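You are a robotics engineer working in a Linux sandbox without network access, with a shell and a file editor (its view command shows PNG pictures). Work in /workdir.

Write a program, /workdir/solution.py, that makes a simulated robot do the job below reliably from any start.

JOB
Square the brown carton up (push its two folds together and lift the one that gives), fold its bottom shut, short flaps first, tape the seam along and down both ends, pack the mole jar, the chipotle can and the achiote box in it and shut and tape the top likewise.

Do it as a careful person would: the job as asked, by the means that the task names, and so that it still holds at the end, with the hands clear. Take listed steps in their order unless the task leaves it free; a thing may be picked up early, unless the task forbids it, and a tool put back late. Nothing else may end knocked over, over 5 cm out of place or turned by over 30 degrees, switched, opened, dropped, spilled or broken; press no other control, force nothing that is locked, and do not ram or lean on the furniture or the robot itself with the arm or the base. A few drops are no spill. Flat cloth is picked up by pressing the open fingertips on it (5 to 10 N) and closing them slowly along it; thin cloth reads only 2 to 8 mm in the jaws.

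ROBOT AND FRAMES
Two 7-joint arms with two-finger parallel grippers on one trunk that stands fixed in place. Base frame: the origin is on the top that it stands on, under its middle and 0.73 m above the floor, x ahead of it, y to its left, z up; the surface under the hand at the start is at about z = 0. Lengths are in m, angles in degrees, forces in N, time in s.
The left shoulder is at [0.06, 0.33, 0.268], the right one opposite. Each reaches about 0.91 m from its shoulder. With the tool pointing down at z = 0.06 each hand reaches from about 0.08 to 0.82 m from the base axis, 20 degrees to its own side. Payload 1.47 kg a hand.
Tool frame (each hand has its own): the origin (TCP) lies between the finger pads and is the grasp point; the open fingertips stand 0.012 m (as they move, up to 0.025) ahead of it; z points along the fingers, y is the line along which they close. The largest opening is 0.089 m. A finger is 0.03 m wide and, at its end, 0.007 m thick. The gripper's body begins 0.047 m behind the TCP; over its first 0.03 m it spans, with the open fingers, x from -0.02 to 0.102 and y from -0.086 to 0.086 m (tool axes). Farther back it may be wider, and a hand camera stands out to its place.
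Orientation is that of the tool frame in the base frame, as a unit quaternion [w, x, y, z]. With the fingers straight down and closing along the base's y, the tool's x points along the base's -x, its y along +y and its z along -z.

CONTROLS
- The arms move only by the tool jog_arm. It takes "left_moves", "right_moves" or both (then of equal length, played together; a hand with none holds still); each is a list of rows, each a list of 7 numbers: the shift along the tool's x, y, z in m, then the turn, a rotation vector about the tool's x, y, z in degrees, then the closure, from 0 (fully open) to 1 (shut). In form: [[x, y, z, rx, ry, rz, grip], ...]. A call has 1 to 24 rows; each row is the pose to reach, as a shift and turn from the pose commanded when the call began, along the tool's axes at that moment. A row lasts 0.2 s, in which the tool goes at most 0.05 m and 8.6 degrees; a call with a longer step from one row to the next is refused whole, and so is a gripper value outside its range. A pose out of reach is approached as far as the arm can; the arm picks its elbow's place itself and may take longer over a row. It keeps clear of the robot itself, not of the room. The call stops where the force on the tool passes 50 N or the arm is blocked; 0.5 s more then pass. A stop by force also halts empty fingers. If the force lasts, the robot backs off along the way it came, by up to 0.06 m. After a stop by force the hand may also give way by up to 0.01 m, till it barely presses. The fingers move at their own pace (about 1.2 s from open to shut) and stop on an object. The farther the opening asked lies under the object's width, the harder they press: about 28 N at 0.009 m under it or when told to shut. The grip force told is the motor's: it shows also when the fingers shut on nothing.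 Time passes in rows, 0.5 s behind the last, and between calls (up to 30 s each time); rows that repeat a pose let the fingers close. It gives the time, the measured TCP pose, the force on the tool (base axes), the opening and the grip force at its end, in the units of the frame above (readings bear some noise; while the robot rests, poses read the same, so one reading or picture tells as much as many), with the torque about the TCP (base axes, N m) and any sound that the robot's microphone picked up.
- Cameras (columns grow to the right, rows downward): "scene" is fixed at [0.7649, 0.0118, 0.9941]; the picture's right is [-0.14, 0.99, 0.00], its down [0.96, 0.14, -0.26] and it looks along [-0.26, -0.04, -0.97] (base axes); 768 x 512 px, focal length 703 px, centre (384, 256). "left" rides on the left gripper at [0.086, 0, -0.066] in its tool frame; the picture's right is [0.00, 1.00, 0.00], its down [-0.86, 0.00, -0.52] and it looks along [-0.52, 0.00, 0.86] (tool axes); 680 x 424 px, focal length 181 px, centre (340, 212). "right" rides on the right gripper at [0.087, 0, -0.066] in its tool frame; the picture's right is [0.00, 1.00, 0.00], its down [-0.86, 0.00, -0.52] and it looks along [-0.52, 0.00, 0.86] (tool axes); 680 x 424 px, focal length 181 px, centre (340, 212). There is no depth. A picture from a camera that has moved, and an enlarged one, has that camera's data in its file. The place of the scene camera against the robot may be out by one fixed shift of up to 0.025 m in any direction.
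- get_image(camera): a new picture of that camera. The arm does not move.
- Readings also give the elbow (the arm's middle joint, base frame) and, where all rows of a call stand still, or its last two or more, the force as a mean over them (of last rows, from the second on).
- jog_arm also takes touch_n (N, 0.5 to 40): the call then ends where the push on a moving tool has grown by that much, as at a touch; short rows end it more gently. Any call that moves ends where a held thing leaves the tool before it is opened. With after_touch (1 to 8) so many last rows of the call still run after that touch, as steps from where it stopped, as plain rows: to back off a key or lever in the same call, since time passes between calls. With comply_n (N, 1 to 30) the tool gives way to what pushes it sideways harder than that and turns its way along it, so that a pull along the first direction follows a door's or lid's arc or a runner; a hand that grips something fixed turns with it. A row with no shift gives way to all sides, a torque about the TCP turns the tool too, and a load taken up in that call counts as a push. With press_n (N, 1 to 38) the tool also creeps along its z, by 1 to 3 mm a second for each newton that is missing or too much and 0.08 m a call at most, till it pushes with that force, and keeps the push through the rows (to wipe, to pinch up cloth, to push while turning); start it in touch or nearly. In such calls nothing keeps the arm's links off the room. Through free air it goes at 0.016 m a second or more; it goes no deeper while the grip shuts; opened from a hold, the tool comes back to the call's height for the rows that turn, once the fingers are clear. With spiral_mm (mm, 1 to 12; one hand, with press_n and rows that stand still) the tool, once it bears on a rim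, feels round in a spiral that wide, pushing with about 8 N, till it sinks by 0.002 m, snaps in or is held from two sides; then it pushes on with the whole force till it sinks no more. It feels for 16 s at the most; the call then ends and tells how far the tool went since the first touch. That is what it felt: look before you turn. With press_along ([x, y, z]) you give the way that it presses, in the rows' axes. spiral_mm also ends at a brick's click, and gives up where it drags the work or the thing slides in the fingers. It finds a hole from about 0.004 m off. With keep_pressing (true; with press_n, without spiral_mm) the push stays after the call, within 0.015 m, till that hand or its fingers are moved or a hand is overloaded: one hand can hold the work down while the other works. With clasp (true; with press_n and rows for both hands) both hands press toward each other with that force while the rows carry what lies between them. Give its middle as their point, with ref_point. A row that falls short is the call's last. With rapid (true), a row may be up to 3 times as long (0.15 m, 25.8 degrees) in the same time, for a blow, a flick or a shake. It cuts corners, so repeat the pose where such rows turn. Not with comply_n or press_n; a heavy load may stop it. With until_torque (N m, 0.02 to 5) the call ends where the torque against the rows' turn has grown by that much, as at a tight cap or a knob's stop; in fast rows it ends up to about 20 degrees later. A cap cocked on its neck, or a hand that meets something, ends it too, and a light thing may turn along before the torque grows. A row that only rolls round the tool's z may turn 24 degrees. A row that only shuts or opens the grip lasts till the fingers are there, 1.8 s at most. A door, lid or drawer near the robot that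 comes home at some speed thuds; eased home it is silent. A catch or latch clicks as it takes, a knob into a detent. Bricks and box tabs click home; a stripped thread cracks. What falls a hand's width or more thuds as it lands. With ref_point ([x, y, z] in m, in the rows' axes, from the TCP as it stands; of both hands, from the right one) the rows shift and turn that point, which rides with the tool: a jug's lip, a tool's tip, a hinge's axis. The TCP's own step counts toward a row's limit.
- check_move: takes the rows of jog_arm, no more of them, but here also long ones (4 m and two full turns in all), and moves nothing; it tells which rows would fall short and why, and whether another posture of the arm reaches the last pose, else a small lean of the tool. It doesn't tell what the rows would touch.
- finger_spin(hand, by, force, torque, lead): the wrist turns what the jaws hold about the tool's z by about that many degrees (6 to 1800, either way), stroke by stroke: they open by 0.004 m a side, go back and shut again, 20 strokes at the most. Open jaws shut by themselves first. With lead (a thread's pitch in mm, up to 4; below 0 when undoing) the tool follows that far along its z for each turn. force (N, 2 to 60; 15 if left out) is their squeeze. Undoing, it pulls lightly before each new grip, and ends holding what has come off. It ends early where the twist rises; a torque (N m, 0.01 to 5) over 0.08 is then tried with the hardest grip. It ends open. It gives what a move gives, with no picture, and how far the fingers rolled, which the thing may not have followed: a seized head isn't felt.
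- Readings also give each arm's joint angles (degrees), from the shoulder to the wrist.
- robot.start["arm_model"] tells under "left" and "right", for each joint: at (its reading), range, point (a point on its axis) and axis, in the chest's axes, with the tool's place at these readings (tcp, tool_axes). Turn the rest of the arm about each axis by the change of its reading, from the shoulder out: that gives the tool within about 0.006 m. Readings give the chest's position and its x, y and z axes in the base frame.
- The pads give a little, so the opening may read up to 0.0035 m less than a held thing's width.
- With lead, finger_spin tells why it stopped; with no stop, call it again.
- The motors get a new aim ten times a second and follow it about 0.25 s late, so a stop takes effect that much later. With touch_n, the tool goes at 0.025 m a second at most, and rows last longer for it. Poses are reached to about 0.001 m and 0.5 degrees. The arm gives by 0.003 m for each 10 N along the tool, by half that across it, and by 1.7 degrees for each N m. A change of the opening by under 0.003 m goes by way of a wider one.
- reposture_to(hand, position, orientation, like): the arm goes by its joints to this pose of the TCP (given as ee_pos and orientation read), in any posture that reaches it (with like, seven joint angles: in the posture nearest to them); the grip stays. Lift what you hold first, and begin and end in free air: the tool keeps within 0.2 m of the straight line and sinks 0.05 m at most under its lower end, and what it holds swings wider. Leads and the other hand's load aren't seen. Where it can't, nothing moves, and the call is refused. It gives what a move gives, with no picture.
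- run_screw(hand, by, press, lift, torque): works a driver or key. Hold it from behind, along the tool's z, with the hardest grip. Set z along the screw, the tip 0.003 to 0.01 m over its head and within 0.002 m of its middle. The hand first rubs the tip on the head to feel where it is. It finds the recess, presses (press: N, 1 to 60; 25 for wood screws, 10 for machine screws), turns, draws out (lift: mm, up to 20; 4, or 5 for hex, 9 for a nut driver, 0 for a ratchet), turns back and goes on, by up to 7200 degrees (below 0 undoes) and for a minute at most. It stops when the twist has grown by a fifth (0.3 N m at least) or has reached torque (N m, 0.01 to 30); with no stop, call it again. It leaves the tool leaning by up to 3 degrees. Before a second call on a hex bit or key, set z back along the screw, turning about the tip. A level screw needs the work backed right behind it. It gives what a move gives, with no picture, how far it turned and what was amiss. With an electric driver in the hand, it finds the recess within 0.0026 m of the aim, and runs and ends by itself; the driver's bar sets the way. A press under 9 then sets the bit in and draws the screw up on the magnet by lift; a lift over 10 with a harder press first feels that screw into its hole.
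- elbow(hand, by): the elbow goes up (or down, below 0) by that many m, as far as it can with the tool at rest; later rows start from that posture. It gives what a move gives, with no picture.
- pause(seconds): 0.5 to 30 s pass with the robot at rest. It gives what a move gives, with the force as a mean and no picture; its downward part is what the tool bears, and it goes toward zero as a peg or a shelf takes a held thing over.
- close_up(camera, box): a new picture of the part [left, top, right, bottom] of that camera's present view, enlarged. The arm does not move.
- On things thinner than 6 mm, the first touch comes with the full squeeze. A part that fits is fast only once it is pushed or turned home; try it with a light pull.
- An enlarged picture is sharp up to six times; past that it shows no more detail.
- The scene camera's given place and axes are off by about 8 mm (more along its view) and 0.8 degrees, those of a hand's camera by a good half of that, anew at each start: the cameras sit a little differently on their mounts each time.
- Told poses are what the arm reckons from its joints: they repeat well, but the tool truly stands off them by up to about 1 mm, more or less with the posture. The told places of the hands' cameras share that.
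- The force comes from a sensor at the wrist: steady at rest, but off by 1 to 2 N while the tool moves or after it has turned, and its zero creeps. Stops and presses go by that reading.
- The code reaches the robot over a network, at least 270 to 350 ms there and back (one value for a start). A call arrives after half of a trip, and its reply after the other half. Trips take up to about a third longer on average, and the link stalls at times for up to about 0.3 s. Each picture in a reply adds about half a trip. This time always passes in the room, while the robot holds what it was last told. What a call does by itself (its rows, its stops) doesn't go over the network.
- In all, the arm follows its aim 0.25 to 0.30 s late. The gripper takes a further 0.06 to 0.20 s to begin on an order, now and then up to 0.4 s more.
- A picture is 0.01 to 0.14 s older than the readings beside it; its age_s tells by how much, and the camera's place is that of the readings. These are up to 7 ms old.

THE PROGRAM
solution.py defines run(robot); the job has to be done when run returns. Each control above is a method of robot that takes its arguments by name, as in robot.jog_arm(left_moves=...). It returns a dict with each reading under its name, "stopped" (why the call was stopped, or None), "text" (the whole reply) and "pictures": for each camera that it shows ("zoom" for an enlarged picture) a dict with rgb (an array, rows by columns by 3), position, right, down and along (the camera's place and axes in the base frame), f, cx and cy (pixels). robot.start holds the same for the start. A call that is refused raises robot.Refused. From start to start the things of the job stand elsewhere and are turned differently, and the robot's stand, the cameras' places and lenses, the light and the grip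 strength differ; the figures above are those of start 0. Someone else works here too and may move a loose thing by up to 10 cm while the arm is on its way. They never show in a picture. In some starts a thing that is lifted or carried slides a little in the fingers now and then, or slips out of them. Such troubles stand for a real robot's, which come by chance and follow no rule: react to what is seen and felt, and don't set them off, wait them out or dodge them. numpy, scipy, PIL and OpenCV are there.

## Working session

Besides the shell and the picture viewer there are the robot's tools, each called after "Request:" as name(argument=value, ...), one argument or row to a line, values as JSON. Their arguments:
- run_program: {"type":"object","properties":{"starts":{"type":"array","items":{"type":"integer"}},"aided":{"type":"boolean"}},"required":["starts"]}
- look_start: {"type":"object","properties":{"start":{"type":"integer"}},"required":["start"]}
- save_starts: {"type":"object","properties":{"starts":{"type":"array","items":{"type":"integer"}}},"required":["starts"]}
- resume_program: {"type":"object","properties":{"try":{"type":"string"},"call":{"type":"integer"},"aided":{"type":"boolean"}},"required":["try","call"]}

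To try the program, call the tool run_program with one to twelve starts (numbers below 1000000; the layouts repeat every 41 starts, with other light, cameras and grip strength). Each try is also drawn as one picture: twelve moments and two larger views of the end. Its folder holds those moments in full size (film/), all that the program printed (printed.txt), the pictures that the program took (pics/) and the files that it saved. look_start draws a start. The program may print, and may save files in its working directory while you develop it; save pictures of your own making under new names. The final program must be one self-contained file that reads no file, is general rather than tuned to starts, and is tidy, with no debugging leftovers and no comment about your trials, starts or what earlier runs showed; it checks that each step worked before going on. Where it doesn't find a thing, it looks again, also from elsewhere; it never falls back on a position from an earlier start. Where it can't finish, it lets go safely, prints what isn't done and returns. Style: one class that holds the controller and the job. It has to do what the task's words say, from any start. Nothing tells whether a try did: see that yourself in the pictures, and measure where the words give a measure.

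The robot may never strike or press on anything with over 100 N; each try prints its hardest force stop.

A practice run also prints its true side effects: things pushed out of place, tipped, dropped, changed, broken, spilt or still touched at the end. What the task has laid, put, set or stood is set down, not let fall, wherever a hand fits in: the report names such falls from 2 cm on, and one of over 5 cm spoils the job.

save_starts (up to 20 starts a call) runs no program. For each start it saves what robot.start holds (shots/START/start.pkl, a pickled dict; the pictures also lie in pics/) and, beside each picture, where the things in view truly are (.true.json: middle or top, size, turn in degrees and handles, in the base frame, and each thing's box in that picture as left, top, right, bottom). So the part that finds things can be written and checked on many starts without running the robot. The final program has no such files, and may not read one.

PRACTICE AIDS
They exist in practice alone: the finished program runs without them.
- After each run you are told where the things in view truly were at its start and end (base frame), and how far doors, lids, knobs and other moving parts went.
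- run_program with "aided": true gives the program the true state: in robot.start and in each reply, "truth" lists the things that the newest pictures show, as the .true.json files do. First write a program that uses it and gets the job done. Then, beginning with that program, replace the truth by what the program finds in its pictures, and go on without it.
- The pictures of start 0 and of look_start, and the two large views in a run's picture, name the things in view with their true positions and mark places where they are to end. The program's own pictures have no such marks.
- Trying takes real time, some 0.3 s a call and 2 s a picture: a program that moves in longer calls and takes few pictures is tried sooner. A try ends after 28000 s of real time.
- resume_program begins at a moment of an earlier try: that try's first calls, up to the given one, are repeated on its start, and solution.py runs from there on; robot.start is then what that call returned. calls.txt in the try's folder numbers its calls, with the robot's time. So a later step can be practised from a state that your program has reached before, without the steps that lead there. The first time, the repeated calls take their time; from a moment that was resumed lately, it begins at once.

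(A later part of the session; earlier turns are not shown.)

```bash
cd /workdir && cat runs/070_start4240/out.txt | cut -c1-150; cat dev/mock.py | head -50; (timeout 500 python3 dev/dry.py 17,3 2)
```

```text
 see carton 0.431 0.294 105 59.0 q0.86 err -2 3 0.6
 see carton 0.433 0.295 105 60.0 q0.90 err -1 4 -0.0
  pushed 23.3  F [-2.6  6.5  2.6] [-1.2 -9.7  7.7]
  up 88.3  F [-0.3  1.2 -0.1] [ 0.4 -0.7  1.6]
  press 89.4  F [-3.2  0.5  8.8] [ 0.7 -0.6  0.5]
  bent 135.1  F [-8.4  8.8 40.5] [0.2 0.2 0.2]
halt in row 6 (left hand): the held thing left the tool; the commanded pose is now the measured o
  back 92.2  F [-1.1 -0.8  7.4] [0.2 0.  0.1]
 see carton 0.430 0.307 105 -1.0 q0.87 err 1 3 0.2
== 2 stand it bottom up call 42 t=336
 see carton 0.429 0.307 104 -1.0 q0.78 err -0 3 -0.8
clasp 13.5
  carried 11.7 88.5  F [-3.8 12.4  1.5] [ 4.  -9.8  0.6]
 see carton 0.430 0.308 105 q0.82 err 1 1 0.8
== 3 set the carton straight to shut its bottom call 62 t=369
The carton is packed, and taped shut at the bottom and the top.
"""Kinematic stand-in for the robot (no contacts). python3 dev/mock.py START [run call]"""
import sys,pickle,runpy,os,numpy as np
sys.path.insert(0,'/workdir/dev'); sys.path.insert(0,'/workdir')
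from scipy.spatial.transform import Rotation as Rot
import lib
class Mock:
    class Refused(Exception): pass
    def __init__(s,ns,start,reply=None):
        s.start=pickle.load(open(f'/workdir/shots/{start}/start.pkl','rb')); s.ns=ns
        if reply: s.start.update({k:v for k,v in reply.items() if k!='truth'})
        H=('left','right'); s.arm={h:ns['Arm'](s.start['arm_model'][h],np.array([0,0,.268])) for h in H}
        s.q={h:np.array([s.start[h+'_joint angles']]) for h in H}; s.g={h:0 for h in H}; s.t=0
        s.cmd={h:[x[0] for x in s.arm[h].pose(s.q[h])] for h in H}; s.start.update(s.rep())
    def rep(s,stopped=None):
        o=dict(stopped=stopped,text='',time=s.t,pictures=s.start['pictures'])
        for h in s.q:
            p,R=s.arm[h].pose(s.q[h]); o[h+'_ee_pos']=p[0].tolist(); o[h+'_orientation']=np.roll(Rot.from_matrix(R[0]).as_quat(),1).tolist()
            o[h+'_joint angles']=s.q[h][0].tolist(); o[h+'_wrist_force']=[0,0,0.]; o[h+'_torque']=[0,0,0.]; o[h+'_gripper_width']=.0888*(1-s.g[h]); o[h+'_gripper_force']=0
        return o
    def jog_arm(s,**k):
        for h in s.q:
            p0,R0=s.cmd[h]
            for r in k.get(h+'_moves',[]):
                p=p0+R0@r[:3]; R=R0@Rot.from_rotvec(r[3:6],degrees=True).as_matrix()
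                s.q[h]=s.arm[h].solve(s.q[h],p,R,6)[0]; s.cmd[h]=p,R; s.g[h]=r[6]
        s.t+=1; return s.rep()
    def reposture_to(s,hand,position,orientation,like):
        s.q[hand]=np.array([like]); s.cmd[hand]=[x[0] for x in s.arm[hand].pose(s.q[hand])]; return s.rep()
    def pause(s,**k): return s.rep()
    get_image=close_up=pause
if __name__=='__main__':
    os.makedirs('/tmp/mock',exist_ok=True); os.chdir('/tmp/mock')
    ns=runpy.run_path('/workdir/solution.py'); rep=None
    if len(sys.argv)>2: rep=pickle.load(open('/workdir/runs/%s/state_%s.pkl'%tuple(sys.argv[2:4]),'rb'))['_reply']
    ns['run'](Mock(ns,int(sys.argv[1]),rep))
17: cpu 27
   [1] drag [0 0 0] 0.010863221873577182; place 0.36 [ 0.423 0.296 115 ]
3: cpu 4
   [1] drag [ 0.02 -0.03 8 ] 0.014324380050475625
```

View /workdir/runs/069_start4117/film.png

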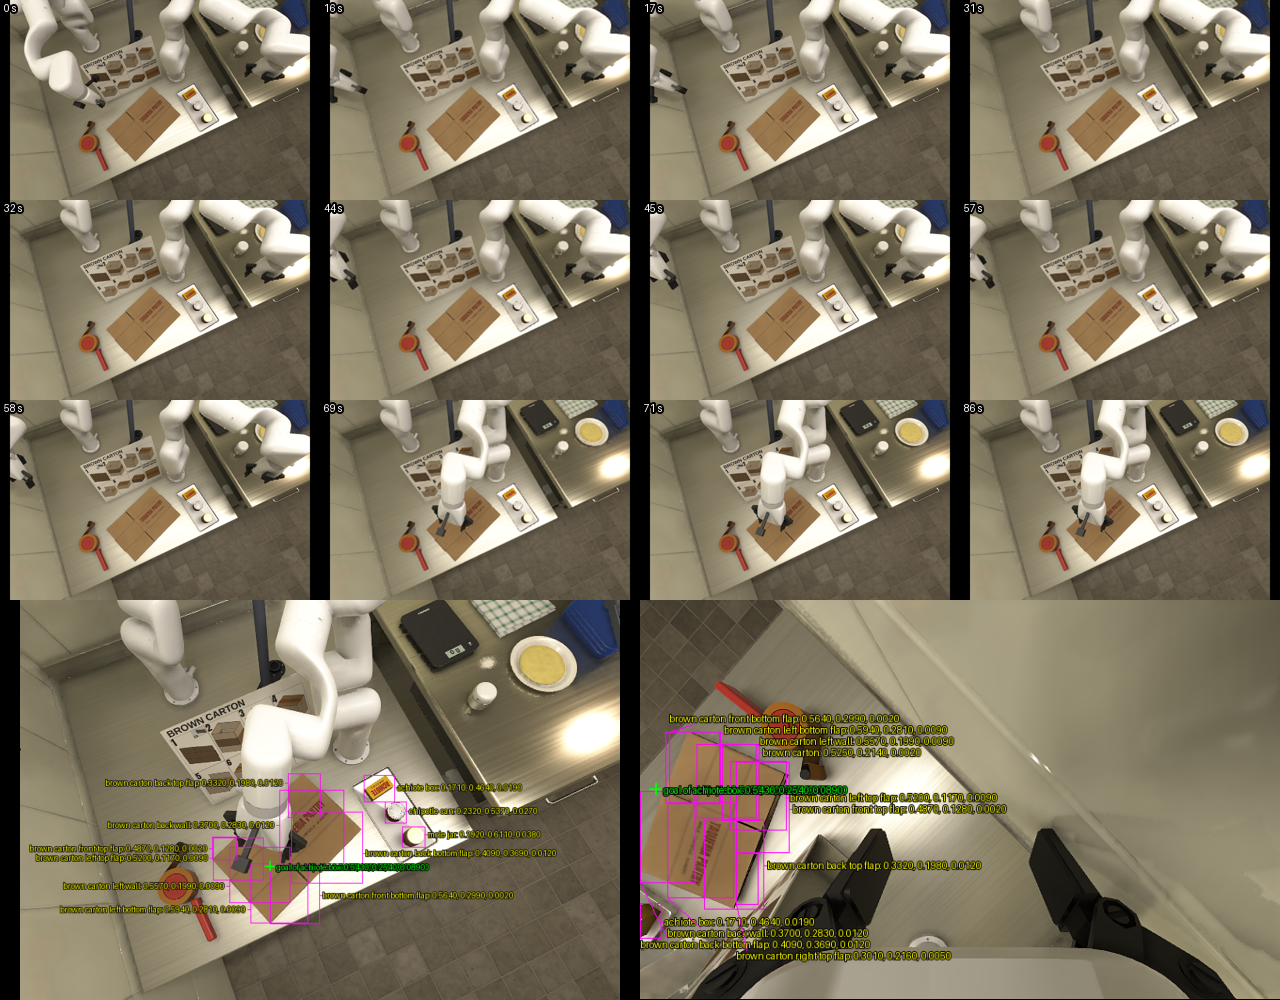

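```bash
cd /workdir && python3 - <<'E'
import sys; sys.path.insert(0,'dev')
import dry,numpy as np
ns=dry.load()
print(sorted((round(float(ns['heading'](dry.true(ns,s)['carton']))),s) for s in range(41)))
from ed import *
sub('d_find','''        """Finds the flat carton and learns from it how each camera shows colours."""''','''        """Finds the flat carton, and learns from it how each camera shows colours and whether the table stands cornerwise."""''',
'''                view.camera.brown += np.nanmedian(card, 0)
''','''                view.camera.brown += np.nanmedian(card, 0)
        self.facing = rot(UP, 45 * round((heading(self.pose["carton"]) + 8) / 45))
''','''        # The table stands square or cornerwise to the robot: the things on it tell which.
        bearing = heading(sum(self.pose[name] for name in ("carton", "tape gun", "chipotle can")))
        self.facing = rot(UP, 45 * round((bearing + 8) / 45))
''','')
sub('e_job','''np.linspace(90, 144, 8)]
        self.go(lifter, *arc, step=0.012)
''','''np.linspace(90, 132, 7)]
        self.go(lifter, *arc, step=0.012)
        self.go(lifter, bent(139), bent(146), step=0.004, touch_n=10)
''')
E
cat > /tmp/t17.py <<'E'
import sys,os,pickle; sys.path.insert(0,'/workdir/dev')
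os.environ['SEE']='1'
import dry,numpy as np
from mock import Mock
for run in sys.argv[1:]:
    ns,d=dry.make(17); S=pickle.load(open(f'/workdir/runs/{run}/start.pkl','rb'))
    d=type(d)(Mock(ns,17,S))
    class Stop(Exception): pass
    def look(*a): raise Stop
    d.look=look
    try: d.survey()
    except Stop: print(run,'ok',d.facing[0],d.joints('left'),d.joints('right'),d.aim['left'][0],d.aim['right'][0])
    except ns['Trouble'] as e: print(run,e, S['left_ee_pos'], d.arm['left'].points[0])
E
python3 /tmp/t17.py 069_start4117 069_start4158 069_start4199 069_start4240 069_start4281
```

```text
[(-18, 19), (-15, 9), (-14, 26), (-13, 7), (-13, 10), (-13, 14), (-13, 22), (-13, 33), (-12, 0), (-12, 23), (-12, 24), (-12, 35), (-11, 15), (-11, 38), (-10, 2), (-10, 11), (-10, 13), (-10, 30), (-9, 4), (-9, 25), (-9, 34), (-8, 6), (-8, 27), (-8, 28), (-8, 40), (-7, 12), (-7, 29), (-7, 36), (-7, 39), (-6, 18), (-6, 21), (-6, 31), (-5, 1), (-5, 37), (-3, 16), (-3, 32), (-2, 5), (0, 3), (3, 8), (3, 20), (29, 17)]
069_start4117 ok [ 0.707 -0.707  0.   ] [-54.903  -9.791  51.277 121.466   8.416  64.93   -7.627] [ 23.59    1.189  -0.606 113.584   0.019  65.223  22.98 ] [0.5   0.337 0.24 ] [ 0.5   -0.143  0.24 ]
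069_start4158 ok [ 0.707 -0.707  0.   ] [-22.036  -6.374  20.322 121.567   2.454  64.435  -2.882] [ 23.596   1.227  -0.598 113.525   0.014  65.245  22.99 ] [0.5   0.337 0.24 ] [ 0.5   -0.143  0.24 ]
069_start4199 ok [ 0.707 -0.707  0.   ] [-29.944  -6.8    27.924 121.535   3.522  64.518  -3.71 ] [ 18.669   1.181   4.374 113.567  -0.095  65.261  23.09 ] [0.5   0.337 0.24 ] [ 0.5   -0.143  0.24 ]
069_start4240 ok [ 0.707 -0.707  0.   ] [-36.254  -7.269  33.918 121.536   4.488  64.569  -4.482] [  9.124   1.212  13.962 113.577  -0.326  65.253  23.227] [0.5   0.337 0.24 ] [ 0.5   -0.143  0.24 ]
069_start4281 ok [ 0.707 -0.707  0.   ] [-36.256  -7.269  33.921 121.556   4.489  64.56   -4.479] [  7.52    1.223  15.61  113.59   -0.364  65.238  23.278] [0.5   0.337 0.24 ] [ 0.5   -0.143  0.24 ]
```

```bash
cd /workdir && tail -9 runs/069_start4117/out.txt | cut -c1-150; ls runs/069_start4117/look*; cat dev/relook.py; python3 dev/lk.py 069_start4117 $(ls runs/069_start4117/look* | sed 's/.*_//; s/.pkl//' | sort -n | tail -1 | awk '{print $1":scene",$1":left"}')
```

```text
 see leaflet 0.263 0.109 47 q0.24 
 see gun 0.747 0.102 232 q0.67 
 see box 0.167 0.464 144 q0.87 err -4 -0 -1.3
 see can 0.243 0.206 220 q0.27 err 11 -331 0.0
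 see jar 0.388 0.183 187 q0.00 err 96 -428 0.0
 see jar 0.407 0.266 151 q0.00 err 115 -345 0.0
Trying to find the things: the mole jar is not to be seen.
TROUBLE 24 
Not done: find the things; square the carton; stand it bottom up; set the carton straight to shut its bottom; fold the short bottom flaps; fold the lo
runs/069_start4117/look_24.pkl
"""relook.py RUN N [form]: redo the vision of a saved look"""
import sys,glob,json; sys.path.insert(0,'/workdir/dev')
from why import *
from lib import loadpic
def getlook(ns,run,n):
    cams,pose,form,balls,names,T=pickle.load(open(f'/workdir/runs/{run}/look_{n}.pkl','rb'))[:6]
    pics=pickle.load(open(f'/workdir/runs/{run}/look_{n}.pkl','rb'))[6]
    return [ns['View'](pics[c],cams[c],*balls) for c in names],pose,form,T,pics
def overlay(ns,views,pics,shape,poses,colour='brown',w=640):
    import cv2
    out=[]
    for v,p in zip(views,pics.values()):
        im=np.array(p['rgb'])[...,::-1].copy(); m=np.uint8(127+127*v.colour(colour))[...,None].repeat(3,2)
        for pose,col in zip(poses,((0,255,0),(0,0,255))):
            for prisms,_,_ in shape:
                for pr in prisms.reshape(-1,*prisms.shape[-3:]):
                    px=v.project(ns['placed'](pr,pose).reshape(-1,3))[0].clip(-5000,5000)
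                    for x in (im,m): cv2.polylines(x,[cv2.convexHull(np.int32(px))],True,col,1)
        out.append(np.hstack([cv2.resize(x,(w,int(w*x.shape[0]/x.shape[1])),interpolation=cv2.INTER_AREA) for x in (im,m)]))
    cv2.imwrite('/tmp/m.png',np.vstack(out))
```

View /tmp/m.png

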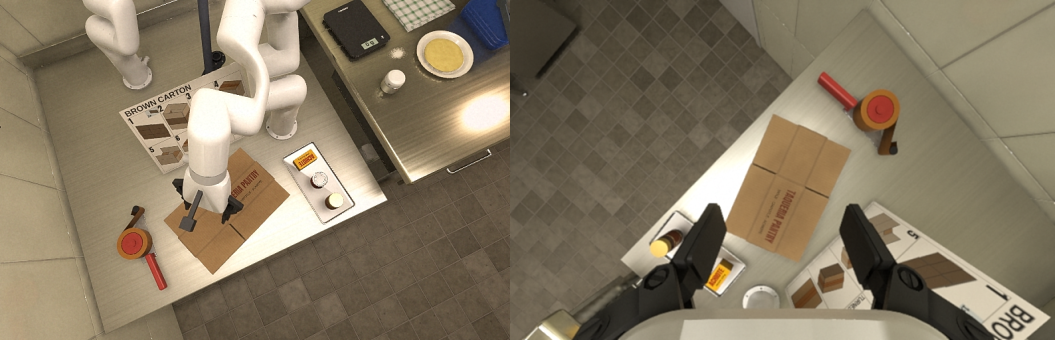

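```bash
cd /workdir && timeout 300 python3 dev/dry.py 0,2,4,20,30,31 2 && ./go.sh 0 99 && rm -rf src_071 && cp -r src src_071
```

```text
0: cpu 3
   [1] drag [ 0.02 -0.03 0 ] 0.008251061462029384
2: cpu 4
4: cpu 4
   [1] drag [0.02 0 0 ] 0.0170495354647848
20: cpu 4
30: cpu 11
31: cpu 4
```

Request:
run_program(
  starts=[4117,4158,4199,4240,4281,4154,4212,4143,4227,4141,4190,4201],
  aided=true,
)

```text
start 4117: the program ran to its end; ended at 1455 s after 734 calls; force stops 0; side effects: none; picture: runs/071_start4117/film.png
truly, at the start (base frame, m): mole jar middle [0.292, 0.611, 0.038], turned -29.0 degrees; brown carton inside top [0.543, 0.254, 0.089], turned 156.0 degrees; chipotle can middle [0.232, 0.537, 0.027], turned -47.0 degrees; achiote box middle [0.171, 0.464, 0.019], turned -35.0 degrees; dial middle [-0.141, 0.651, 0.218], turned to 0.0 degrees (shut 0.0, open 355.0); kitchen timer middle [-0.141, 0.651, 0.187], turned 125.0 degrees; brown carton left top flap middle [0.52, 0.117, 0.009], turned to 0.0 degrees (shut 90.0, open 0.0); brown carton front top flap middle [0.487, 0.128, 0.002], turned to 0.0 degrees (shut 90.0, open 0.0); carton leaflet middle [0.195, 0.039, 0.133], turned 137.0 degrees; brown carton left wall middle [0.557, 0.199, 0.009], turned to 2.0 degrees (shut 90.0, open 0.0); red tape gun middle [0.701, 0.025, 0.029], turned -130.0 degrees; brown carton back top flap middle [0.332, 0.198, 0.012], turned to 0.0 degrees (shut 90.0, open 0.0); brown carton right top flap middle [0.301, 0.216, 0.005], turned to -0.0 degrees (shut 90.0, open 0.0); brown carton back wall middle [0.37, 0.283, 0.012], turned to 178.0 degrees (shut 90.0, open 0.0); aluminum tray middle [0.232, 0.537, 0.007], turned -39.0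 degrees; left drawer middle [-0.152, 0.902, 0.024], slid to 0.0 (shut 0.0, open 0.38)
truly, at the end (base frame, m): brown carton middle [0.466, 0.234, 0.052], turned 122.0 degrees; brown carton right top flap middle [0.498, 0.35, 0.099], turned to 90.0 degrees (shut 90.0, open 0.0); brown carton back top flap middle [0.573, 0.308, 0.103], turned to 90.0 degrees (shut 90.0, open 0.0); brown carton front top flap middle [0.503, 0.257, 0.103], turned to 90.3 degrees (shut 90.0, open 0.0); brown carton left top flap middle [0.579, 0.215, 0.099], turned to 90.0 degrees (shut 90.0, open 0.0); brown carton right wall middle [0.473, 0.386, 0.052], turned to 87.9 degrees (shut 90.0, open 0.0); brown carton back wall middle [0.61, 0.331, 0.052], turned to 92.1 degrees (shut 90.0, open 0.0); brown carton left wall middle [0.603, 0.179, 0.052], turned to 87.9 degrees (shut 90.0, open 0.0); red tape gun middle [0.711, 0.005, 0.029], turned -126.0 degrees; carton leaflet middle [0.195, 0.039, 0.133], turned 137.0 degrees
truly, parts that move: dial turns from 0 (shut) to 355 (open) degrees: 0 at the start, 0 to 0 on the way, 0 at the end; brown carton left top flap turns from 90 (shut) to 0 (open) degrees: 0 at the start, 0 to 144.1 on the way, 90 at the end; brown carton front top flap turns from 90 (shut) to 0 (open) degrees: 0 at the start, -1.4 to 90.3 on the way, 90.3 at the end; brown carton left wall turns from 90 (shut) to 0 (open) degrees: 2 at the start, 2 to 135 on the way, 87.9 at the end; brown carton back top flap turns from 90 (shut) to 0 (open) degrees: 0 at the start, -0.8 to 90.3 on the way, 90 at the end; brown carton right top flap turns from 90 (shut) to 0 (open) degrees: -0 at the start, -0 to 146.7 on the way, 90 at the end; brown carton back wall turns from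 90 (shut) to 0 (open) degrees: 178 at the start, 45 to 178 on the way, 92.1 at the end; left drawer slides from 0 (shut) to 380 (open) mm: 0 at the start, 0 to 0 on the way, 0 at the end
solution.py:971: RuntimeWarning: Mean of empty slice
  slots = [np.nansum([np.nanmean(np.min(view.sample(placed(mesh((s - 0.012, s + 0.0121, 0.002), (-0.095, 0.1, 0.19), 0.012), pose))
last step 20

start 4158: the program ran to its end; ended at 470 s after 249 calls; force stops 0; side effects: none; picture: runs/071_start4158/film.png
truly, at the start (base frame, m): mole jar middle [0.292, 0.611, 0.038], turned -29.0 degrees; brown carton inside top [0.543, 0.254, 0.089], turned 156.0 degrees; chipotle can middle [0.232, 0.537, 0.027], turned -47.0 degrees; achiote box middle [0.171, 0.464, 0.019], turned -35.0 degrees; dial middle [-0.141, 0.651, 0.218], turned to 0.0 degrees (shut 0.0, open 355.0); kitchen timer middle [-0.141, 0.651, 0.187], turned 125.0 degrees; brown carton left top flap middle [0.52, 0.117, 0.009], turned to 0.0 degrees (shut 90.0, open 0.0); brown carton front top flap middle [0.487, 0.128, 0.002], turned to 0.0 degrees (shut 90.0, open 0.0); carton leaflet middle [0.195, 0.039, 0.133], turned 137.0 degrees; red tape gun middle [0.701, 0.025, 0.029], turned -130.0 degrees; brown carton left wall middle [0.557, 0.199, 0.009], turned to 2.0 degrees (shut 90.0, open 0.0); brown carton back top flap middle [0.332, 0.198, 0.012], turned to 0.0 degrees (shut 90.0, open 0.0); brown carton right top flap middle [0.301, 0.216, 0.005], turned to -0.0 degrees (shut 90.0, open 0.0); left drawer middle [-0.152, 0.902, 0.024], slid to 0.0 (shut 0.0, open 0.38); aluminum tray middle [0.232, 0.537, 0.007], turned -39.0 degrees; white plate middle [-0.329, 0.803, 0.18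], turned 135.0 degrees
truly, at the end (base frame, m): brown carton middle [0.551, 0.386, 0.137], turned 95.0 degrees; mole jar middle [0.292, 0.611, 0.038], turned -29.0 degrees; brown carton inside top [0.464, 0.379, 0.181], turned 95.0 degrees; chipotle can middle [0.232, 0.537, 0.027], turned -47.0 degrees; achiote box middle [0.171, 0.464, 0.019], turned -35.0 degrees; brown carton front bottom flap middle [0.516, 0.384, 0.213], turned to 53.2 degrees (shut 90.0, open 0.0); brown carton back bottom flap middle [0.412, 0.381, 0.213], turned to 53.4 degrees (shut 90.0, open 0.0); brown carton right bottom flap middle [0.456, 0.461, 0.183], turned to 90.0 degrees (shut 90.0, open 0.0); brown carton left bottom flap middle [0.472, 0.304, 0.184], turned to 88.9 degrees (shut 90.0, open 0.0); brown carton right wall middle [0.454, 0.504, 0.137], turned to 87.7 degrees (shut 90.0, open 0.0); brown carton back wall middle [0.377, 0.378, 0.137], turned to 92.3 degrees (shut 90.0, open 0.0); brown carton left wall middle [0.474, 0.261, 0.137], turned to 87.7 degrees (shut 90.0, open 0.0); brown carton right top flap middle [0.454, 0.504, 0.047], turned to 0.0 degrees (shut 90.0, open 0.0); brown carton front top flap middle [0.55, 0.386, 0.043], turned to 1.0 degrees (shut 90.0, open 0.0); brown carton back top flap middle [0.377, 0.378, 0.043], turned to 0.4 degrees (shut 90.0, open 0.0); brown carton left top flap middle [0.474, 0.261, 0.047], turned to 0.2 degrees (shut 90.0, open 0.0)
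truly, parts that move: dial turns from 0 (shut) to 355 (open) degrees: 0 at the start, 0 to 0 on the way, 0 at the end; brown carton left top flap turns from 90 (shut) to 0 (open) degrees: 0 at the start, 0 to 0.4 on the way, 0.2 at the end; brown carton front top flap turns from 90 (shut) to 0 (open) degrees: 0 at the start, -1.2 to 2.4 on the way, 1 at the end; brown carton left wall turns from 90 (shut) to 0 (open) degrees: 2 at the start, 2 to 135 on the way, 87.7 at the end; brown carton back top flap turns from 90 (shut) to 0 (open) degrees: 0 at the start, -1.1 to 2.2 on the way, 0.4 at the end; brown carton right top flap turns from 90 (shut) to 0 (open) degrees: -0 at the start, -0 to -0 on the way, 0 at the end; left drawer slides from 0 (shut) to 380 (open) mm: 0 at the start, 0 to 0 on the way, 0 at the end; brown carton right bottom flap turns from 90 (shut) to 0 (open) degrees: -0 at the start, -0 to 147.9 on the way, 90 at the end
solution.py:971: RuntimeWarning: Mean of empty slice
  slots = [np.nansum([np.nanmean(np.min(view.sample(placed(mesh((s - 0.012, s + 0.0121, 0.002), (-0.095, 0.1, 0.19), 0.012), pose))
[6] call 181: the right arm has no room to work (bring_gun>reach)
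[6] call 203: the right arm has no room to work (bring_gun>reach)
[6] call 215: the right arm has no room to work (bring_gun>take_gun>take>approach>reach)
[6] call 231: the right arm has no room to work (bring_gun>reach)
[6] call 243: the right arm has no room to work (bring_gun>take_gun>take>approach>reach)
last step 6

start 4199: the program ran to its end; ended at 1482 s after 729 calls; force stops 0; side effects: none; picture: runs/071_start4199/film.png
truly, at the start (base frame, m): mole jar middle [0.292, 0.611, 0.038], turned -29.0 degrees; brown carton inside top [0.543, 0.254, 0.089], turned 156.0 degrees; chipotle can middle [0.232, 0.537, 0.027], turned -47.0 degrees; achiote box middle [0.171, 0.464, 0.019], turned -35.0 degrees; dial middle [-0.141, 0.651, 0.218], turned to 0.0 degrees (shut 0.0, open 355.0); kitchen timer middle [-0.141, 0.651, 0.187], turned 125.0 degrees; brown carton left top flap middle [0.52, 0.117, 0.009], turned to 0.0 degrees (shut 90.0, open 0.0); brown carton front top flap middle [0.487, 0.128, 0.002], turned to 0.0 degrees (shut 90.0, open 0.0); carton leaflet middle [0.195, 0.039, 0.133], turned 137.0 degrees; red tape gun middle [0.701, 0.025, 0.029], turned -130.0 degrees; brown carton left wall middle [0.557, 0.199, 0.009], turned to 2.0 degrees (shut 90.0, open 0.0); brown carton back top flap middle [0.332, 0.198, 0.012], turned to 0.0 degrees (shut 90.0, open 0.0); brown carton right top flap middle [0.301, 0.216, 0.005], turned to -0.0 degrees (shut 90.0, open 0.0); left drawer middle [-0.152, 0.902, 0.024], slid to 0.0 (shut 0.0, open 0.38); aluminum tray middle [0.232, 0.537, 0.007], turned -39.0 degrees; brown carton back wall middle [0.37, 0.283, 0.012], turned to 178.0 degrees (shut 90.0, open 0.0)
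truly, at the end (base frame, m): brown carton middle [0.468, 0.233, 0.052], turned 123.0 degrees; brown carton right top flap middle [0.498, 0.35, 0.099], turned to 90.3 degrees (shut 90.0, open 0.0); brown carton back top flap middle [0.575, 0.309, 0.103], turned to 90.0 degrees (shut 90.0, open 0.0); brown carton front top flap middle [0.505, 0.256, 0.103], turned to 90.0 degrees (shut 90.0, open 0.0); brown carton left top flap middle [0.581, 0.216, 0.099], turned to 89.7 degrees (shut 90.0, open 0.0); brown carton right wall middle [0.474, 0.385, 0.052], turned to 87.9 degrees (shut 90.0, open 0.0); brown carton back wall middle [0.611, 0.332, 0.052], turned to 92.1 degrees (shut 90.0, open 0.0); brown carton left wall middle [0.606, 0.18, 0.052], turned to 87.9 degrees (shut 90.0, open 0.0); red tape gun middle [0.713, 0.019, 0.029], turned -127.0 degrees; carton leaflet middle [0.193, 0.041, 0.133], turned 137.0 degrees
truly, parts that move: dial turns from 0 (shut) to 355 (open) degrees: 0 at the start, 0 to 0 on the way, 0 at the end; brown carton left top flap turns from 90 (shut) to 0 (open) degrees: 0 at the start, 0 to 143.5 on the way, 89.7 at the end; brown carton front top flap turns from 90 (shut) to 0 (open) degrees: 0 at the start, -1.1 to 90.3 on the way, 90 at the end; brown carton left wall turns from 90 (shut) to 0 (open) degrees: 2 at the start, 2 to 135 on the way, 87.9 at the end; brown carton back top flap turns from 90 (shut) to 0 (open) degrees: 0 at the start, -1.4 to 90.3 on the way, 90 at the end; brown carton right top flap turns from 90 (shut) to 0 (open) degrees: -0 at the start, -0 to 148.4 on the way, 90.3 at the end; left drawer slides from 0 (shut) to 380 (open) mm: 0 at the start, 0 to 0 on the way, 0 at the end; brown carton back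 wall turns from 90 (shut) to 0 (open) degrees: 178 at the start, 45 to 178 on the way, 92.1 at the end
solution.py:971: RuntimeWarning: Mean of empty slice
  slots = [np.nansum([np.nanmean(np.min(view.sample(placed(mesh((s - 0.012, s + 0.0121, 0.002), (-0.095, 0.1, 0.19), 0.012), pose))
[10] call 384: the right arm would hit something (carry>move>guard)
last step 20

start 4240: the program ran to its end; ended at 354 s after 195 calls; force stops 0; side effects: none; picture: runs/071_start4240/film.png
truly, at the start (base frame, m): mole jar middle [0.292, 0.611, 0.038], turned -29.0 degrees; brown carton inside top [0.543, 0.254, 0.089], turned 156.0 degrees; chipotle can middle [0.232, 0.537, 0.027], turned -47.0 degrees; achiote box middle [0.171, 0.464, 0.019], turned -35.0 degrees; brown carton left top flap middle [0.52, 0.117, 0.009], turned to 0.0 degrees (shut 90.0, open 0.0); brown carton front top flap middle [0.487, 0.128, 0.002], turned to 0.0 degrees (shut 90.0, open 0.0); red tape gun middle [0.701, 0.025, 0.029], turned -130.0 degrees; brown carton left wall middle [0.557, 0.199, 0.009], turned to 2.0 degrees (shut 90.0, open 0.0); carton leaflet middle [0.195, 0.039, 0.133], turned 137.0 degrees; aluminum tray middle [0.232, 0.537, 0.007], turned -39.0 degrees; brown carton back top flap middle [0.332, 0.198, 0.012], turned to 0.0 degrees (shut 90.0, open 0.0); brown carton right top flap middle [0.301, 0.216, 0.005], turned to -0.0 degrees (shut 90.0, open 0.0); brown carton left bottom flap middle [0.594, 0.281, 0.009], turned to 0.0 degrees (shut 90.0, open 0.0); brown carton back wall middle [0.37, 0.283, 0.012], turned to 178.0 degrees (shut 90.0, open 0.0); brown carton front bottom flap middle [0.564, 0.299, 0.002], turned to 0.0 degrees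 (shut 90.0, open 0.0)
truly, at the end (base frame, m): brown carton middle [0.514, 0.271, 0.137], turned 87.0 degrees; mole jar middle [0.292, 0.611, 0.038], turned -29.0 degrees; brown carton inside top [0.427, 0.276, 0.181], turned 87.0 degrees; chipotle can middle [0.232, 0.537, 0.027], turned -47.0 degrees; achiote box middle [0.171, 0.464, 0.019], turned -35.0 degrees; brown carton right bottom flap middle [0.43, 0.358, 0.183], turned to 90.6 degrees (shut 90.0, open 0.0); brown carton front bottom flap middle [0.48, 0.273, 0.213], turned to 52.9 degrees (shut 90.0, open 0.0); brown carton right wall middle [0.434, 0.401, 0.137], turned to 87.7 degrees (shut 90.0, open 0.0); brown carton back bottom flap middle [0.376, 0.285, 0.213], turned to 53.4 degrees (shut 90.0, open 0.0); brown carton left bottom flap middle [0.425, 0.2, 0.183], turned to 90.9 degrees (shut 90.0, open 0.0); brown carton back wall middle [0.341, 0.287, 0.137], turned to 92.3 degrees (shut 90.0, open 0.0); brown carton right top flap middle [0.434, 0.401, 0.047], turned to 0.0 degrees (shut 90.0, open 0.0); brown carton front top flap middle [0.513, 0.271, 0.043], turned to 1.2 degrees (shut 90.0, open 0.0); brown carton left wall middle [0.421, 0.157, 0.137], turned to 87.7 degrees (shut 90.0, open 0.0); brown carton back top flap middle [0.341, 0.287, 0.043], turned to 0.5 degrees (shut 90.0, open 0.0); brown carton left top flap middle [0.421, 0.158, 0.047], turned to 0.3 degrees (shut 90.0, open 0.0)
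truly, parts that move: brown carton left top flap turns from 90 (shut) to 0 (open) degrees: 0 at the start, 0 to 0.3 on the way, 0.3 at the end; brown carton front top flap turns from 90 (shut) to 0 (open) degrees: 0 at the start, -0.3 to 2.1 on the way, 1.2 at the end; brown carton left wall turns from 90 (shut) to 0 (open) degrees: 2 at the start, 2 to 135 on the way, 87.7 at the end; brown carton back top flap turns from 90 (shut) to 0 (open) degrees: 0 at the start, -1 to 1.1 on the way, 0.5 at the end; brown carton right top flap turns from 90 (shut) to 0 (open) degrees: -0 at the start, -0 to -0 on the way, 0 at the end; brown carton left bottom flap turns from 90 (shut) to 0 (open) degrees: 0 at the start, 0 to 149.2 on the way, 90.9 at the end; brown carton back wall turns from 90 (shut) to 0 (open) degrees: 178 at the start, 45 to 178 on the way, 92.3 at the end; brown carton front bottom flap turns from 90 (shut) to 0 (open) degrees: 0 at the start, 0 to 90.3 on the way, 52.9 at the end
[6] call 165: the right arm has no room to work (bring_gun>take_gun>take>approach>reach)
[6] call 171: the right arm has no room to work (bring_gun>take_gun>take>approach>reach)
[6] call 177: the right arm has no room to work (bring_gun>take_gun>take>approach>reach)
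[6] call 183: the right arm has no room to work (bring_gun>take_gun>take>approach>reach)
[6] call 189: the right arm has no room to work (bring_gun>take_gun>take>approach>reach)
last step 6

start 4281: the program ran to its end; ended at 487 s after 243 calls; force stops 0; side effects: none; picture: runs/071_start4281/film.png
truly, at the start (base frame, m): mole jar middle [0.292, 0.611, 0.038], turned -29.0 degrees; brown carton inside top [0.543, 0.254, 0.089], turned 156.0 degrees; chipotle can middle [0.232, 0.537, 0.027], turned -47.0 degrees; achiote box middle [0.171, 0.464, 0.019], turned -35.0 degrees; dial middle [-0.141, 0.651, 0.218], turned to 0.0 degrees (shut 0.0, open 355.0); kitchen timer middle [-0.141, 0.651, 0.187], turned 125.0 degrees; brown carton left top flap middle [0.52, 0.117, 0.009], turned to 0.0 degrees (shut 90.0, open 0.0); brown carton front top flap middle [0.487, 0.128, 0.002], turned to 0.0 degrees (shut 90.0, open 0.0); carton leaflet middle [0.195, 0.039, 0.133], turned 137.0 degrees; red tape gun middle [0.701, 0.025, 0.029], turned -130.0 degrees; brown carton left wall middle [0.557, 0.199, 0.009], turned to 2.0 degrees (shut 90.0, open 0.0); brown carton back top flap middle [0.332, 0.198, 0.012], turned to 0.0 degrees (shut 90.0, open 0.0); brown carton right top flap middle [0.301, 0.216, 0.005], turned to -0.0 degrees (shut 90.0, open 0.0); brown carton back wall middle [0.37, 0.283, 0.012], turned to 178.0 degrees (shut 90.0, open 0.0); brown carton left bottom flap middle [0.594, 0.281, 0.009], turned to 0.0 degrees (shut 90.0, open 0.0); brown carton front bottom flap middle [0.564, 0.299, 0.002], turned to 0.0 degrees (shut 90.0, open 0.0)
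truly, at the end (base frame, m): brown carton middle [0.546, 0.388, 0.137], turned 95.0 degrees; mole jar middle [0.292, 0.611, 0.038], turned -29.0 degrees; chipotle can middle [0.232, 0.537, 0.027], turned -47.0 degrees; achiote box middle [0.171, 0.464, 0.019], turned -35.0 degrees; brown carton front bottom flap middle [0.512, 0.385, 0.213], turned to 53.2 degrees (shut 90.0, open 0.0); brown carton back bottom flap middle [0.407, 0.383, 0.213], turned to 53.4 degrees (shut 90.0, open 0.0); brown carton right bottom flap middle [0.451, 0.462, 0.183], turned to 90.2 degrees (shut 90.0, open 0.0); brown carton left bottom flap middle [0.468, 0.306, 0.184], turned to 88.9 degrees (shut 90.0, open 0.0); brown carton right wall middle [0.449, 0.505, 0.137], turned to 87.7 degrees (shut 90.0, open 0.0); brown carton back wall middle [0.373, 0.38, 0.137], turned to 92.3 degrees (shut 90.0, open 0.0); brown carton left wall middle [0.47, 0.262, 0.137], turned to 87.7 degrees (shut 90.0, open 0.0); brown carton front top flap middle [0.545, 0.388, 0.043], turned to 1.4 degrees (shut 90.0, open 0.0); brown carton right top flap middle [0.449, 0.505, 0.047], turned to 0.0 degrees (shut 90.0, open 0.0); brown carton back top flap middle [0.373, 0.38, 0.043], turned to 0.1 degrees (shut 90.0, open 0.0); brown carton left top flap middle [0.47, 0.263, 0.047], turned to 0.2 degrees (shut 90.0, open 0.0)
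truly, parts that move: dial turns from 0 (shut) to 355 (open) degrees: 0 at the start, 0 to 0 on the way, 0 at the end; brown carton left top flap turns from 90 (shut) to 0 (open) degrees: 0 at the start, 0 to 0.4 on the way, 0.2 at the end; brown carton front top flap turns from 90 (shut) to 0 (open) degrees: 0 at the start, -1.1 to 2.4 on the way, 1.4 at the end; brown carton left wall turns from 90 (shut) to 0 (open) degrees: 2 at the start, 2 to 135 on the way, 87.7 at the end; brown carton back top flap turns from 90 (shut) to 0 (open) degrees: 0 at the start, -0.7 to 2.6 on the way, 0.1 at the end; brown carton right top flap turns from 90 (shut) to 0 (open) degrees: -0 at the start, -0 to -0 on the way, 0 at the end; brown carton back wall turns from 90 (shut) to 0 (open) degrees: 178 at the start, 45 to 178 on the way, 92.3 at the end; brown carton left bottom flap turns from 90 (shut) to 0 (open) degrees: 0 at the start, 0 to 144.7 on the way, 88.9 at the end
solution.py:971: RuntimeWarning: Mean of empty slice
  slots = [np.nansum([np.nanmean(np.min(view.sample(placed(mesh((s - 0.012, s + 0.0121, 0.002), (-0.095, 0.1, 0.19), 0.012), pose))
[0] call 8: the leaflet is not to be seen ()
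[6] call 181: the right arm has no room to work (bring_gun>take_gun>take>approach>reach)
[6] call 197: the right arm has no room to work (bring_gun>reach)
[6] call 209: the right arm has no room to work (bring_gun>take_gun>take>approach>reach)
[6] call 225: the right arm has no room to work (bring_gun>reach)
[6] call 237: the right arm has no room to work (bring_gun>take_gun>take>approach>reach)
last step 6

start 4154: the program ran to its end; ended at 1416 s after 794 calls; force stops 0; side effects: none; picture: runs/071_start4154/film.png
truly, at the start (base frame, m): mole jar middle [0.544, 0.225, 0.038], turned 93.0 degrees; brown carton inside top [0.644, -0.178, 0.089], turned 99.0 degrees; chipotle can middle [0.639, 0.213, 0.027], turned 75.0 degrees; achiote box middle [0.733, 0.201, 0.019], turned 87.0 degrees; dial middle [0.46, 0.56, 0.218], turned to 0.0 degrees (shut 0.0, open 355.0); kitchen scale tare button middle [0.282, 0.631, 0.189], slid to -0.0 (shut 0.0, open 0.002); kitchen timer middle [0.46, 0.56, 0.187], turned 80.0 degrees; kitchen scale middle [0.2, 0.57, 0.179], turned 94.0 degrees; white plate middle [0.435, 0.8, 0.18], turned 90.0 degrees; brown carton front top flap middle [0.507, -0.2, 0.002], turned to 0.0 degrees (shut 90.0, open 0.0); brown carton left top flap middle [0.517, -0.234, 0.009], turned to 0.0 degrees (shut 90.0, open 0.0); carton leaflet middle [0.262, -0.031, 0.133], turned 87.0 degrees; brown carton back top flap middle [0.481, -0.032, 0.012], turned to 0.0 degrees (shut 90.0, open 0.0); brown carton left wall middle [0.606, -0.22, 0.009], turned to 2.0 degrees (shut 90.0, open 0.0); brown carton right top flap middle [0.479, 0.004, 0.005], turned to -0.0 degrees (shut 90.0, open 0.0); brown carton back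 wall middle [0.574, -0.017, 0.012], turned to 178.0 degrees (shut 90.0, open 0.0)
truly, at the end (base frame, m): brown carton middle [0.391, -0.219, 0.052], turned 94.0 degrees; brown carton left top flap middle [0.481, -0.289, 0.099], turned to 90.3 degrees (shut 90.0, open 0.0); brown carton back top flap middle [0.52, -0.205, 0.103], turned to 89.9 degrees (shut 90.0, open 0.0); brown carton front top flap middle [0.434, -0.216, 0.103], turned to 90.1 degrees (shut 90.0, open 0.0); brown carton left wall middle [0.485, -0.332, 0.052], turned to 87.9 degrees (shut 90.0, open 0.0); brown carton right top flap middle [0.474, -0.132, 0.099], turned to 90.8 degrees (shut 90.0, open 0.0); brown carton back wall middle [0.563, -0.202, 0.052], turned to 92.1 degrees (shut 90.0, open 0.0); red tape gun middle [0.595, -0.472, 0.029], turned -170.0 degrees; aluminum tray middle [0.639, 0.213, 0.007], turned 83.0 degrees; brown carton right wall middle [0.47, -0.089, 0.052], turned to 87.9 degrees (shut 90.0, open 0.0); carton leaflet middle [0.262, -0.031, 0.133], turned 87.0 degrees; dial middle [0.46, 0.56, 0.218], turned to 0.0 degrees (shut 0.0, open 355.0); kitchen timer middle [0.46, 0.56, 0.187], turned 80.0 degrees
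truly, parts that move: dial turns from 0 (shut) to 355 (open) degrees: 0 at the start, 0 to 0 on the way, 0 at the end; kitchen scale tare button slides from 0 (shut) to 2 (open) mm: -0 at the start, -0 to -0 on the way, -0 at the end; brown carton front top flap turns from 90 (shut) to 0 (open) degrees: 0 at the start, -0.7 to 90.1 on the way, 90.1 at the end; brown carton left top flap turns from 90 (shut) to 0 (open) degrees: 0 at the start, 0 to 149 on the way, 90.3 at the end; brown carton back top flap turns from 90 (shut) to 0 (open) degrees: 0 at the start, -1.6 to 90.3 on the way, 89.9 at the end; brown carton left wall turns from 90 (shut) to 0 (open) degrees: 2 at the start, 2 to 135 on the way, 87.9 at the end; brown carton right top flap turns from 90 (shut) to 0 (open) degrees: -0 at the start, -0 to 149.5 on the way, 90.8 at the end; brown carton back wall turns from 90 (shut) to 0 (open) degrees: 178 at the start, 45 to 178 on the way, 92.1 at the end
[8] call 298: the tape gun has slipped from the fingers (return_gun>put_back>set_down>go>move>check_held)
[17] call 606: the tape gun has slipped from the fingers (_gun>take_gun>shift>go>move>settle>move>check_held)
[19] call 748: the tape gun has slipped from the fingers (return_gun>put_back>set_down>go>move>check_held)
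[19] call 766: the tape gun has slipped from the fingers (return_gun>take_gun>shift>go>move>check_held)
last step 20

start 4212: the program ran to its end; ended at 1448 s after 712 calls; force stops 0; side effects: none; picture: runs/071_start4212/film.png
truly, at the start (base frame, m): mole jar middle [0.611, 0.219, 0.038], turned 88.0 degrees; brown carton inside top [0.735, -0.2, 0.089], turned 98.0 degrees; chipotle can middle [0.704, 0.199, 0.027], turned 70.0 degrees; achiote box middle [0.797, 0.179, 0.019], turned 82.0 degrees; kitchen scale tare button middle [0.382, 0.631, 0.189], slid to -0.0 (shut 0.0, open 0.002); kitchen scale middle [0.3, 0.57, 0.179], turned 94.0 degrees; dial middle [0.56, 0.56, 0.218], turned to 0.0 degrees (shut 0.0, open 355.0); kitchen timer middle [0.56, 0.56, 0.187], turned 80.0 degrees; carton leaflet middle [0.383, -0.134, 0.133], turned 100.0 degrees; white plate middle [0.535, 0.8, 0.18], turned 90.0 degrees; brown carton back top flap middle [0.573, -0.053, 0.012], turned to 0.0 degrees (shut 90.0, open 0.0); brown carton front top flap middle [0.598, -0.221, 0.002], turned to 0.0 degrees (shut 90.0, open 0.0); brown carton left top flap middle [0.607, -0.255, 0.009], turned to 0.0 degrees (shut 90.0, open 0.0); brown carton right top flap middle [0.572, -0.017, 0.005], turned to -0.0 degrees (shut 90.0, open 0.0)
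truly, at the end (base frame, m): brown carton middle [0.607, -0.109, 0.052], turned 122.0 degrees; brown carton right top flap middle [0.638, 0.007, 0.098], turned to 91.3 degrees (shut 90.0, open 0.0); brown carton right wall middle [0.614, 0.043, 0.052], turned to 88.0 degrees (shut 90.0, open 0.0); brown carton back top flap middle [0.714, -0.035, 0.103], turned to 90.1 degrees (shut 90.0, open 0.0); brown carton left top flap middle [0.719, -0.128, 0.099], turned to 89.9 degrees (shut 90.0, open 0.0); brown carton front top flap middle [0.643, -0.086, 0.103], turned to 90.1 degrees (shut 90.0, open 0.0); brown carton left wall middle [0.743, -0.164, 0.052], turned to 88.0 degrees (shut 90.0, open 0.0); aluminum tray middle [0.704, 0.199, 0.007], turned 78.0 degrees; brown carton back wall middle [0.751, -0.012, 0.052], turned to 92.0 degrees (shut 90.0, open 0.0); red tape gun middle [0.721, -0.483, 0.029], turned -175.0 degrees; carton leaflet middle [0.383, -0.134, 0.133], turned 100.0 degrees; dial middle [0.56, 0.56, 0.218], turned to 0.0 degrees (shut 0.0, open 355.0); kitchen timer middle [0.56, 0.56, 0.187], turned 80.0 degrees
truly, parts that move: kitchen scale tare button slides from 0 (shut) to 2 (open) mm: -0 at the start, -0 to -0 on the way, -0 at the end; dial turns from 0 (shut) to 355 (open) degrees: 0 at the start, 0 to 0 on the way, 0 at the end; brown carton back top flap turns from 90 (shut) to 0 (open) degrees: 0 at the start, -1.4 to 90.3 on the way, 90.1 at the end; brown carton front top flap turns from 90 (shut) to 0 (open) degrees: 0 at the start, -0.6 to 90.1 on the way, 90.1 at the end; brown carton left top flap turns from 90 (shut) to 0 (open) degrees: 0 at the start, 0 to 147.7 on the way, 89.9 at the end; brown carton right top flap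 turns from 90 (shut) to 0 (open) degrees: -0 at the start, -0 to 150 on the way, 91.3 at the end; brown carton left wall turns from 90 (shut) to 0 (open) degrees: 2 at the start, 2 to 135 on the way, 88 at the end; brown carton back wall turns from 90 (shut) to 0 (open) degrees: 178 at the start, 45 to 178 on the way, 92 at the end
[18] call 601: the left arm has no room to work (set_for_tape>swivel>carry>approach>reach)
[18] call 601: the left arm has no room to work (set_for_tape>swivel>carry>approach>reach)
[18] call 601: the left arm has no room to work (set_for_tape>swivel>carry>approach>reach)
[18] call 601: the left arm has no room to work (set_for_tape>swivel>carry>approach>reach)
last step 20

start 4143: the program ran to its end; ended at 1138 s after 626 calls; force stops 0; side effects: none; picture: runs/071_start4143/film.png
truly, at the start (base frame, m): mole jar middle [0.406, 0.332, 0.038], turned 85.0 degrees; brown carton inside top [0.585, -0.178, 0.089], turned 93.0 degrees; chipotle can middle [0.498, 0.308, 0.027], turned 67.0 degrees; achiote box middle [0.589, 0.283, 0.019], turned 79.0 degrees; brown carton left top flap middle [0.453, -0.219, 0.009], turned to 0.0 degrees (shut 90.0, open 0.0); brown carton front top flap middle [0.447, -0.184, 0.002], turned to 0.0 degrees (shut 90.0, open 0.0); carton leaflet middle [0.239, -0.087, 0.133], turned 85.0 degrees; brown carton left wall middle [0.543, -0.215, 0.009], turned to 2.0 degrees (shut 90.0, open 0.0); brown carton back top flap middle [0.439, -0.015, 0.012], turned to 0.0 degrees (shut 90.0, open 0.0); brown carton back wall middle [0.533, -0.01, 0.012], turned to 178.0 degrees (shut 90.0, open 0.0); brown carton left bottom flap middle [0.632, -0.21, 0.009], turned to 0.0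 degrees (shut 90.0, open 0.0); brown carton front bottom flap middle [0.635, -0.175, 0.002], turned to 0.0 degrees (shut 90.0, open 0.0); brown carton back bottom flap middle [0.626, -0.005, 0.012], turned to 0.0 degrees (shut 90.0, open 0.0); aluminum tray middle [0.498, 0.308, 0.007], turned 75.0 degrees; red tape gun middle [0.554, -0.447, 0.029], turned -180.0 degrees
truly, at the end (base frame, m): brown carton middle [0.436, -0.13, 0.052], turned 94.0 degrees; brown carton left top flap middle [0.527, -0.199, 0.098], turned to 91.2 degrees (shut 90.0, open 0.0); brown carton left wall middle [0.531, -0.242, 0.052], turned to 88.0 degrees (shut 90.0, open 0.0); brown carton front top flap middle [0.479, -0.126, 0.103], turned to 90.0 degrees (shut 90.0, open 0.0); brown carton right top flap middle [0.517, -0.042, 0.099], turned to 89.8 degrees (shut 90.0, open 0.0); brown carton back top flap middle [0.565, -0.114, 0.103], turned to 90.0 degrees (shut 90.0, open 0.0); brown carton right wall middle [0.513, 0.001, 0.052], turned to 88.0 degrees (shut 90.0, open 0.0); red tape gun middle [0.548, -0.463, 0.029], turned -178.0 degrees; aluminum tray middle [0.498, 0.308, 0.007], turned 75.0 degrees; brown carton back wall middle [0.608, -0.111, 0.052], turned to 92.0 degrees (shut 90.0, open 0.0); carton leaflet middle [0.239, -0.087, 0.133], turned 85.0 degrees
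truly, parts that move: brown carton left top flap turns from 90 (shut) to 0 (open) degrees: 0 at the start, 0 to 149.9 on the way, 91.2 at the end; brown carton front top flap turns from 90 (shut) to 0 (open) degrees: 0 at the start, -0.4 to 90 on the way, 90 at the end; brown carton left wall turns from 90 (shut) to 0 (open) degrees: 2 at the start, 2 to 135 on the way, 88 at the end; brown carton back top flap turns from 90 (shut) to 0 (open) degrees: 0 at the start, -0.9 to 90.3 on the way, 90 at the end; brown carton back wall turns from 90 (shut) to 0 (open) degrees: 178 at the start, 45 to 178 on the way, 92 at the end; brown carton left bottom flap turns from 90 (shut) to 0 (open) degrees: 0 at the start, 0 to 148 on the way, 89.7 at the end; brown carton front bottom flap turns from 90 (shut) to 0 (open) degrees: 0 at the start, 0 to 90.2 on the way, 90 at the end; brown carton back bottom flap turns from 90 (shut) to 0 (open) degrees: 0 at the start, 0 to 90.3 on the way, 90 at the end
last step 20

start 4227: the program ran to its end; ended at 1189 s after 659 calls; force stops 0; side effects: none; picture: runs/071_start4227/film.png
truly, at the start (base frame, m): mole jar middle [0.583, 0.303, 0.038], turned -56.0 degrees; brown carton inside top [0.569, -0.19, 0.089], turned 65.0 degrees; chipotle can middle [0.496, 0.265, 0.027], turned -74.0 degrees; achiote box middle [0.409, 0.227, 0.019], turned -62.0 degrees; carton leaflet middle [0.254, -0.122, 0.133], turned 91.0 degrees; brown carton left top flap middle [0.432, -0.165, 0.009], turned to 0.0 degrees (shut 90.0, open 0.0); brown carton left wall middle [0.514, -0.203, 0.009], turned to 2.0 degrees (shut 90.0, open 0.0); brown carton front top flap middle [0.443, -0.131, 0.002], turned to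 0.0 degrees (shut 90.0, open 0.0); brown carton left bottom flap middle [0.595, -0.241, 0.009], turned to 0.0 degrees (shut 90.0, open 0.0); aluminum tray middle [0.496, 0.265, 0.007], turned -66.0 degrees; brown carton front bottom flap middle [0.613, -0.21, 0.002], turned to 0.0 degrees (shut 90.0, open 0.0); brown carton back top flap middle [0.515, 0.023, 0.012], turned to 0.0 degrees (shut 90.0, open 0.0); brown carton back wall middle [0.6, -0.017, 0.012], turned to 178.0 degrees (shut 90.0, open 0.0); red tape gun middle [0.551, -0.452, 0.029], turned -165.0 degrees; dial middle [0.41, 0.56, 0.218], turned to 0.0 degrees (shut 0.0, open 355.0); kitchen timer middle [0.41, 0.56, 0.187], turned 80.0 degrees
truly, at the end (base frame, m): brown carton middle [0.4, -0.141, 0.052], turned 103.0 degrees; brown carton left top flap middle [0.5, -0.196, 0.098], turned to 91.0 degrees (shut 90.0, open 0.0); brown carton left wall middle [0.511, -0.238, 0.052], turned to 88.1 degrees (shut 90.0, open 0.0); brown carton front top flap middle [0.442, -0.131, 0.103], turned to 90.1 degrees (shut 90.0, open 0.0); brown carton right top flap middle [0.468, -0.042, 0.099], turned to 90.4 degrees (shut 90.0, open 0.0); brown carton back top flap middle [0.526, -0.107, 0.103], turned to 90.0 degrees (shut 90.0, open 0.0); brown carton right wall middle [0.457, 0.0, 0.052], turned to 88.1 degrees (shut 90.0, open 0.0); red tape gun middle [0.552, -0.463, 0.029], turned -165.0 degrees; aluminum tray middle [0.496, 0.265, 0.007], turned -66.0 degrees; brown carton back wall middle [0.568, -0.097, 0.052], turned to 91.9 degrees (shut 90.0, open 0.0); carton leaflet middle [0.254, -0.122, 0.133], turned 91.0 degrees
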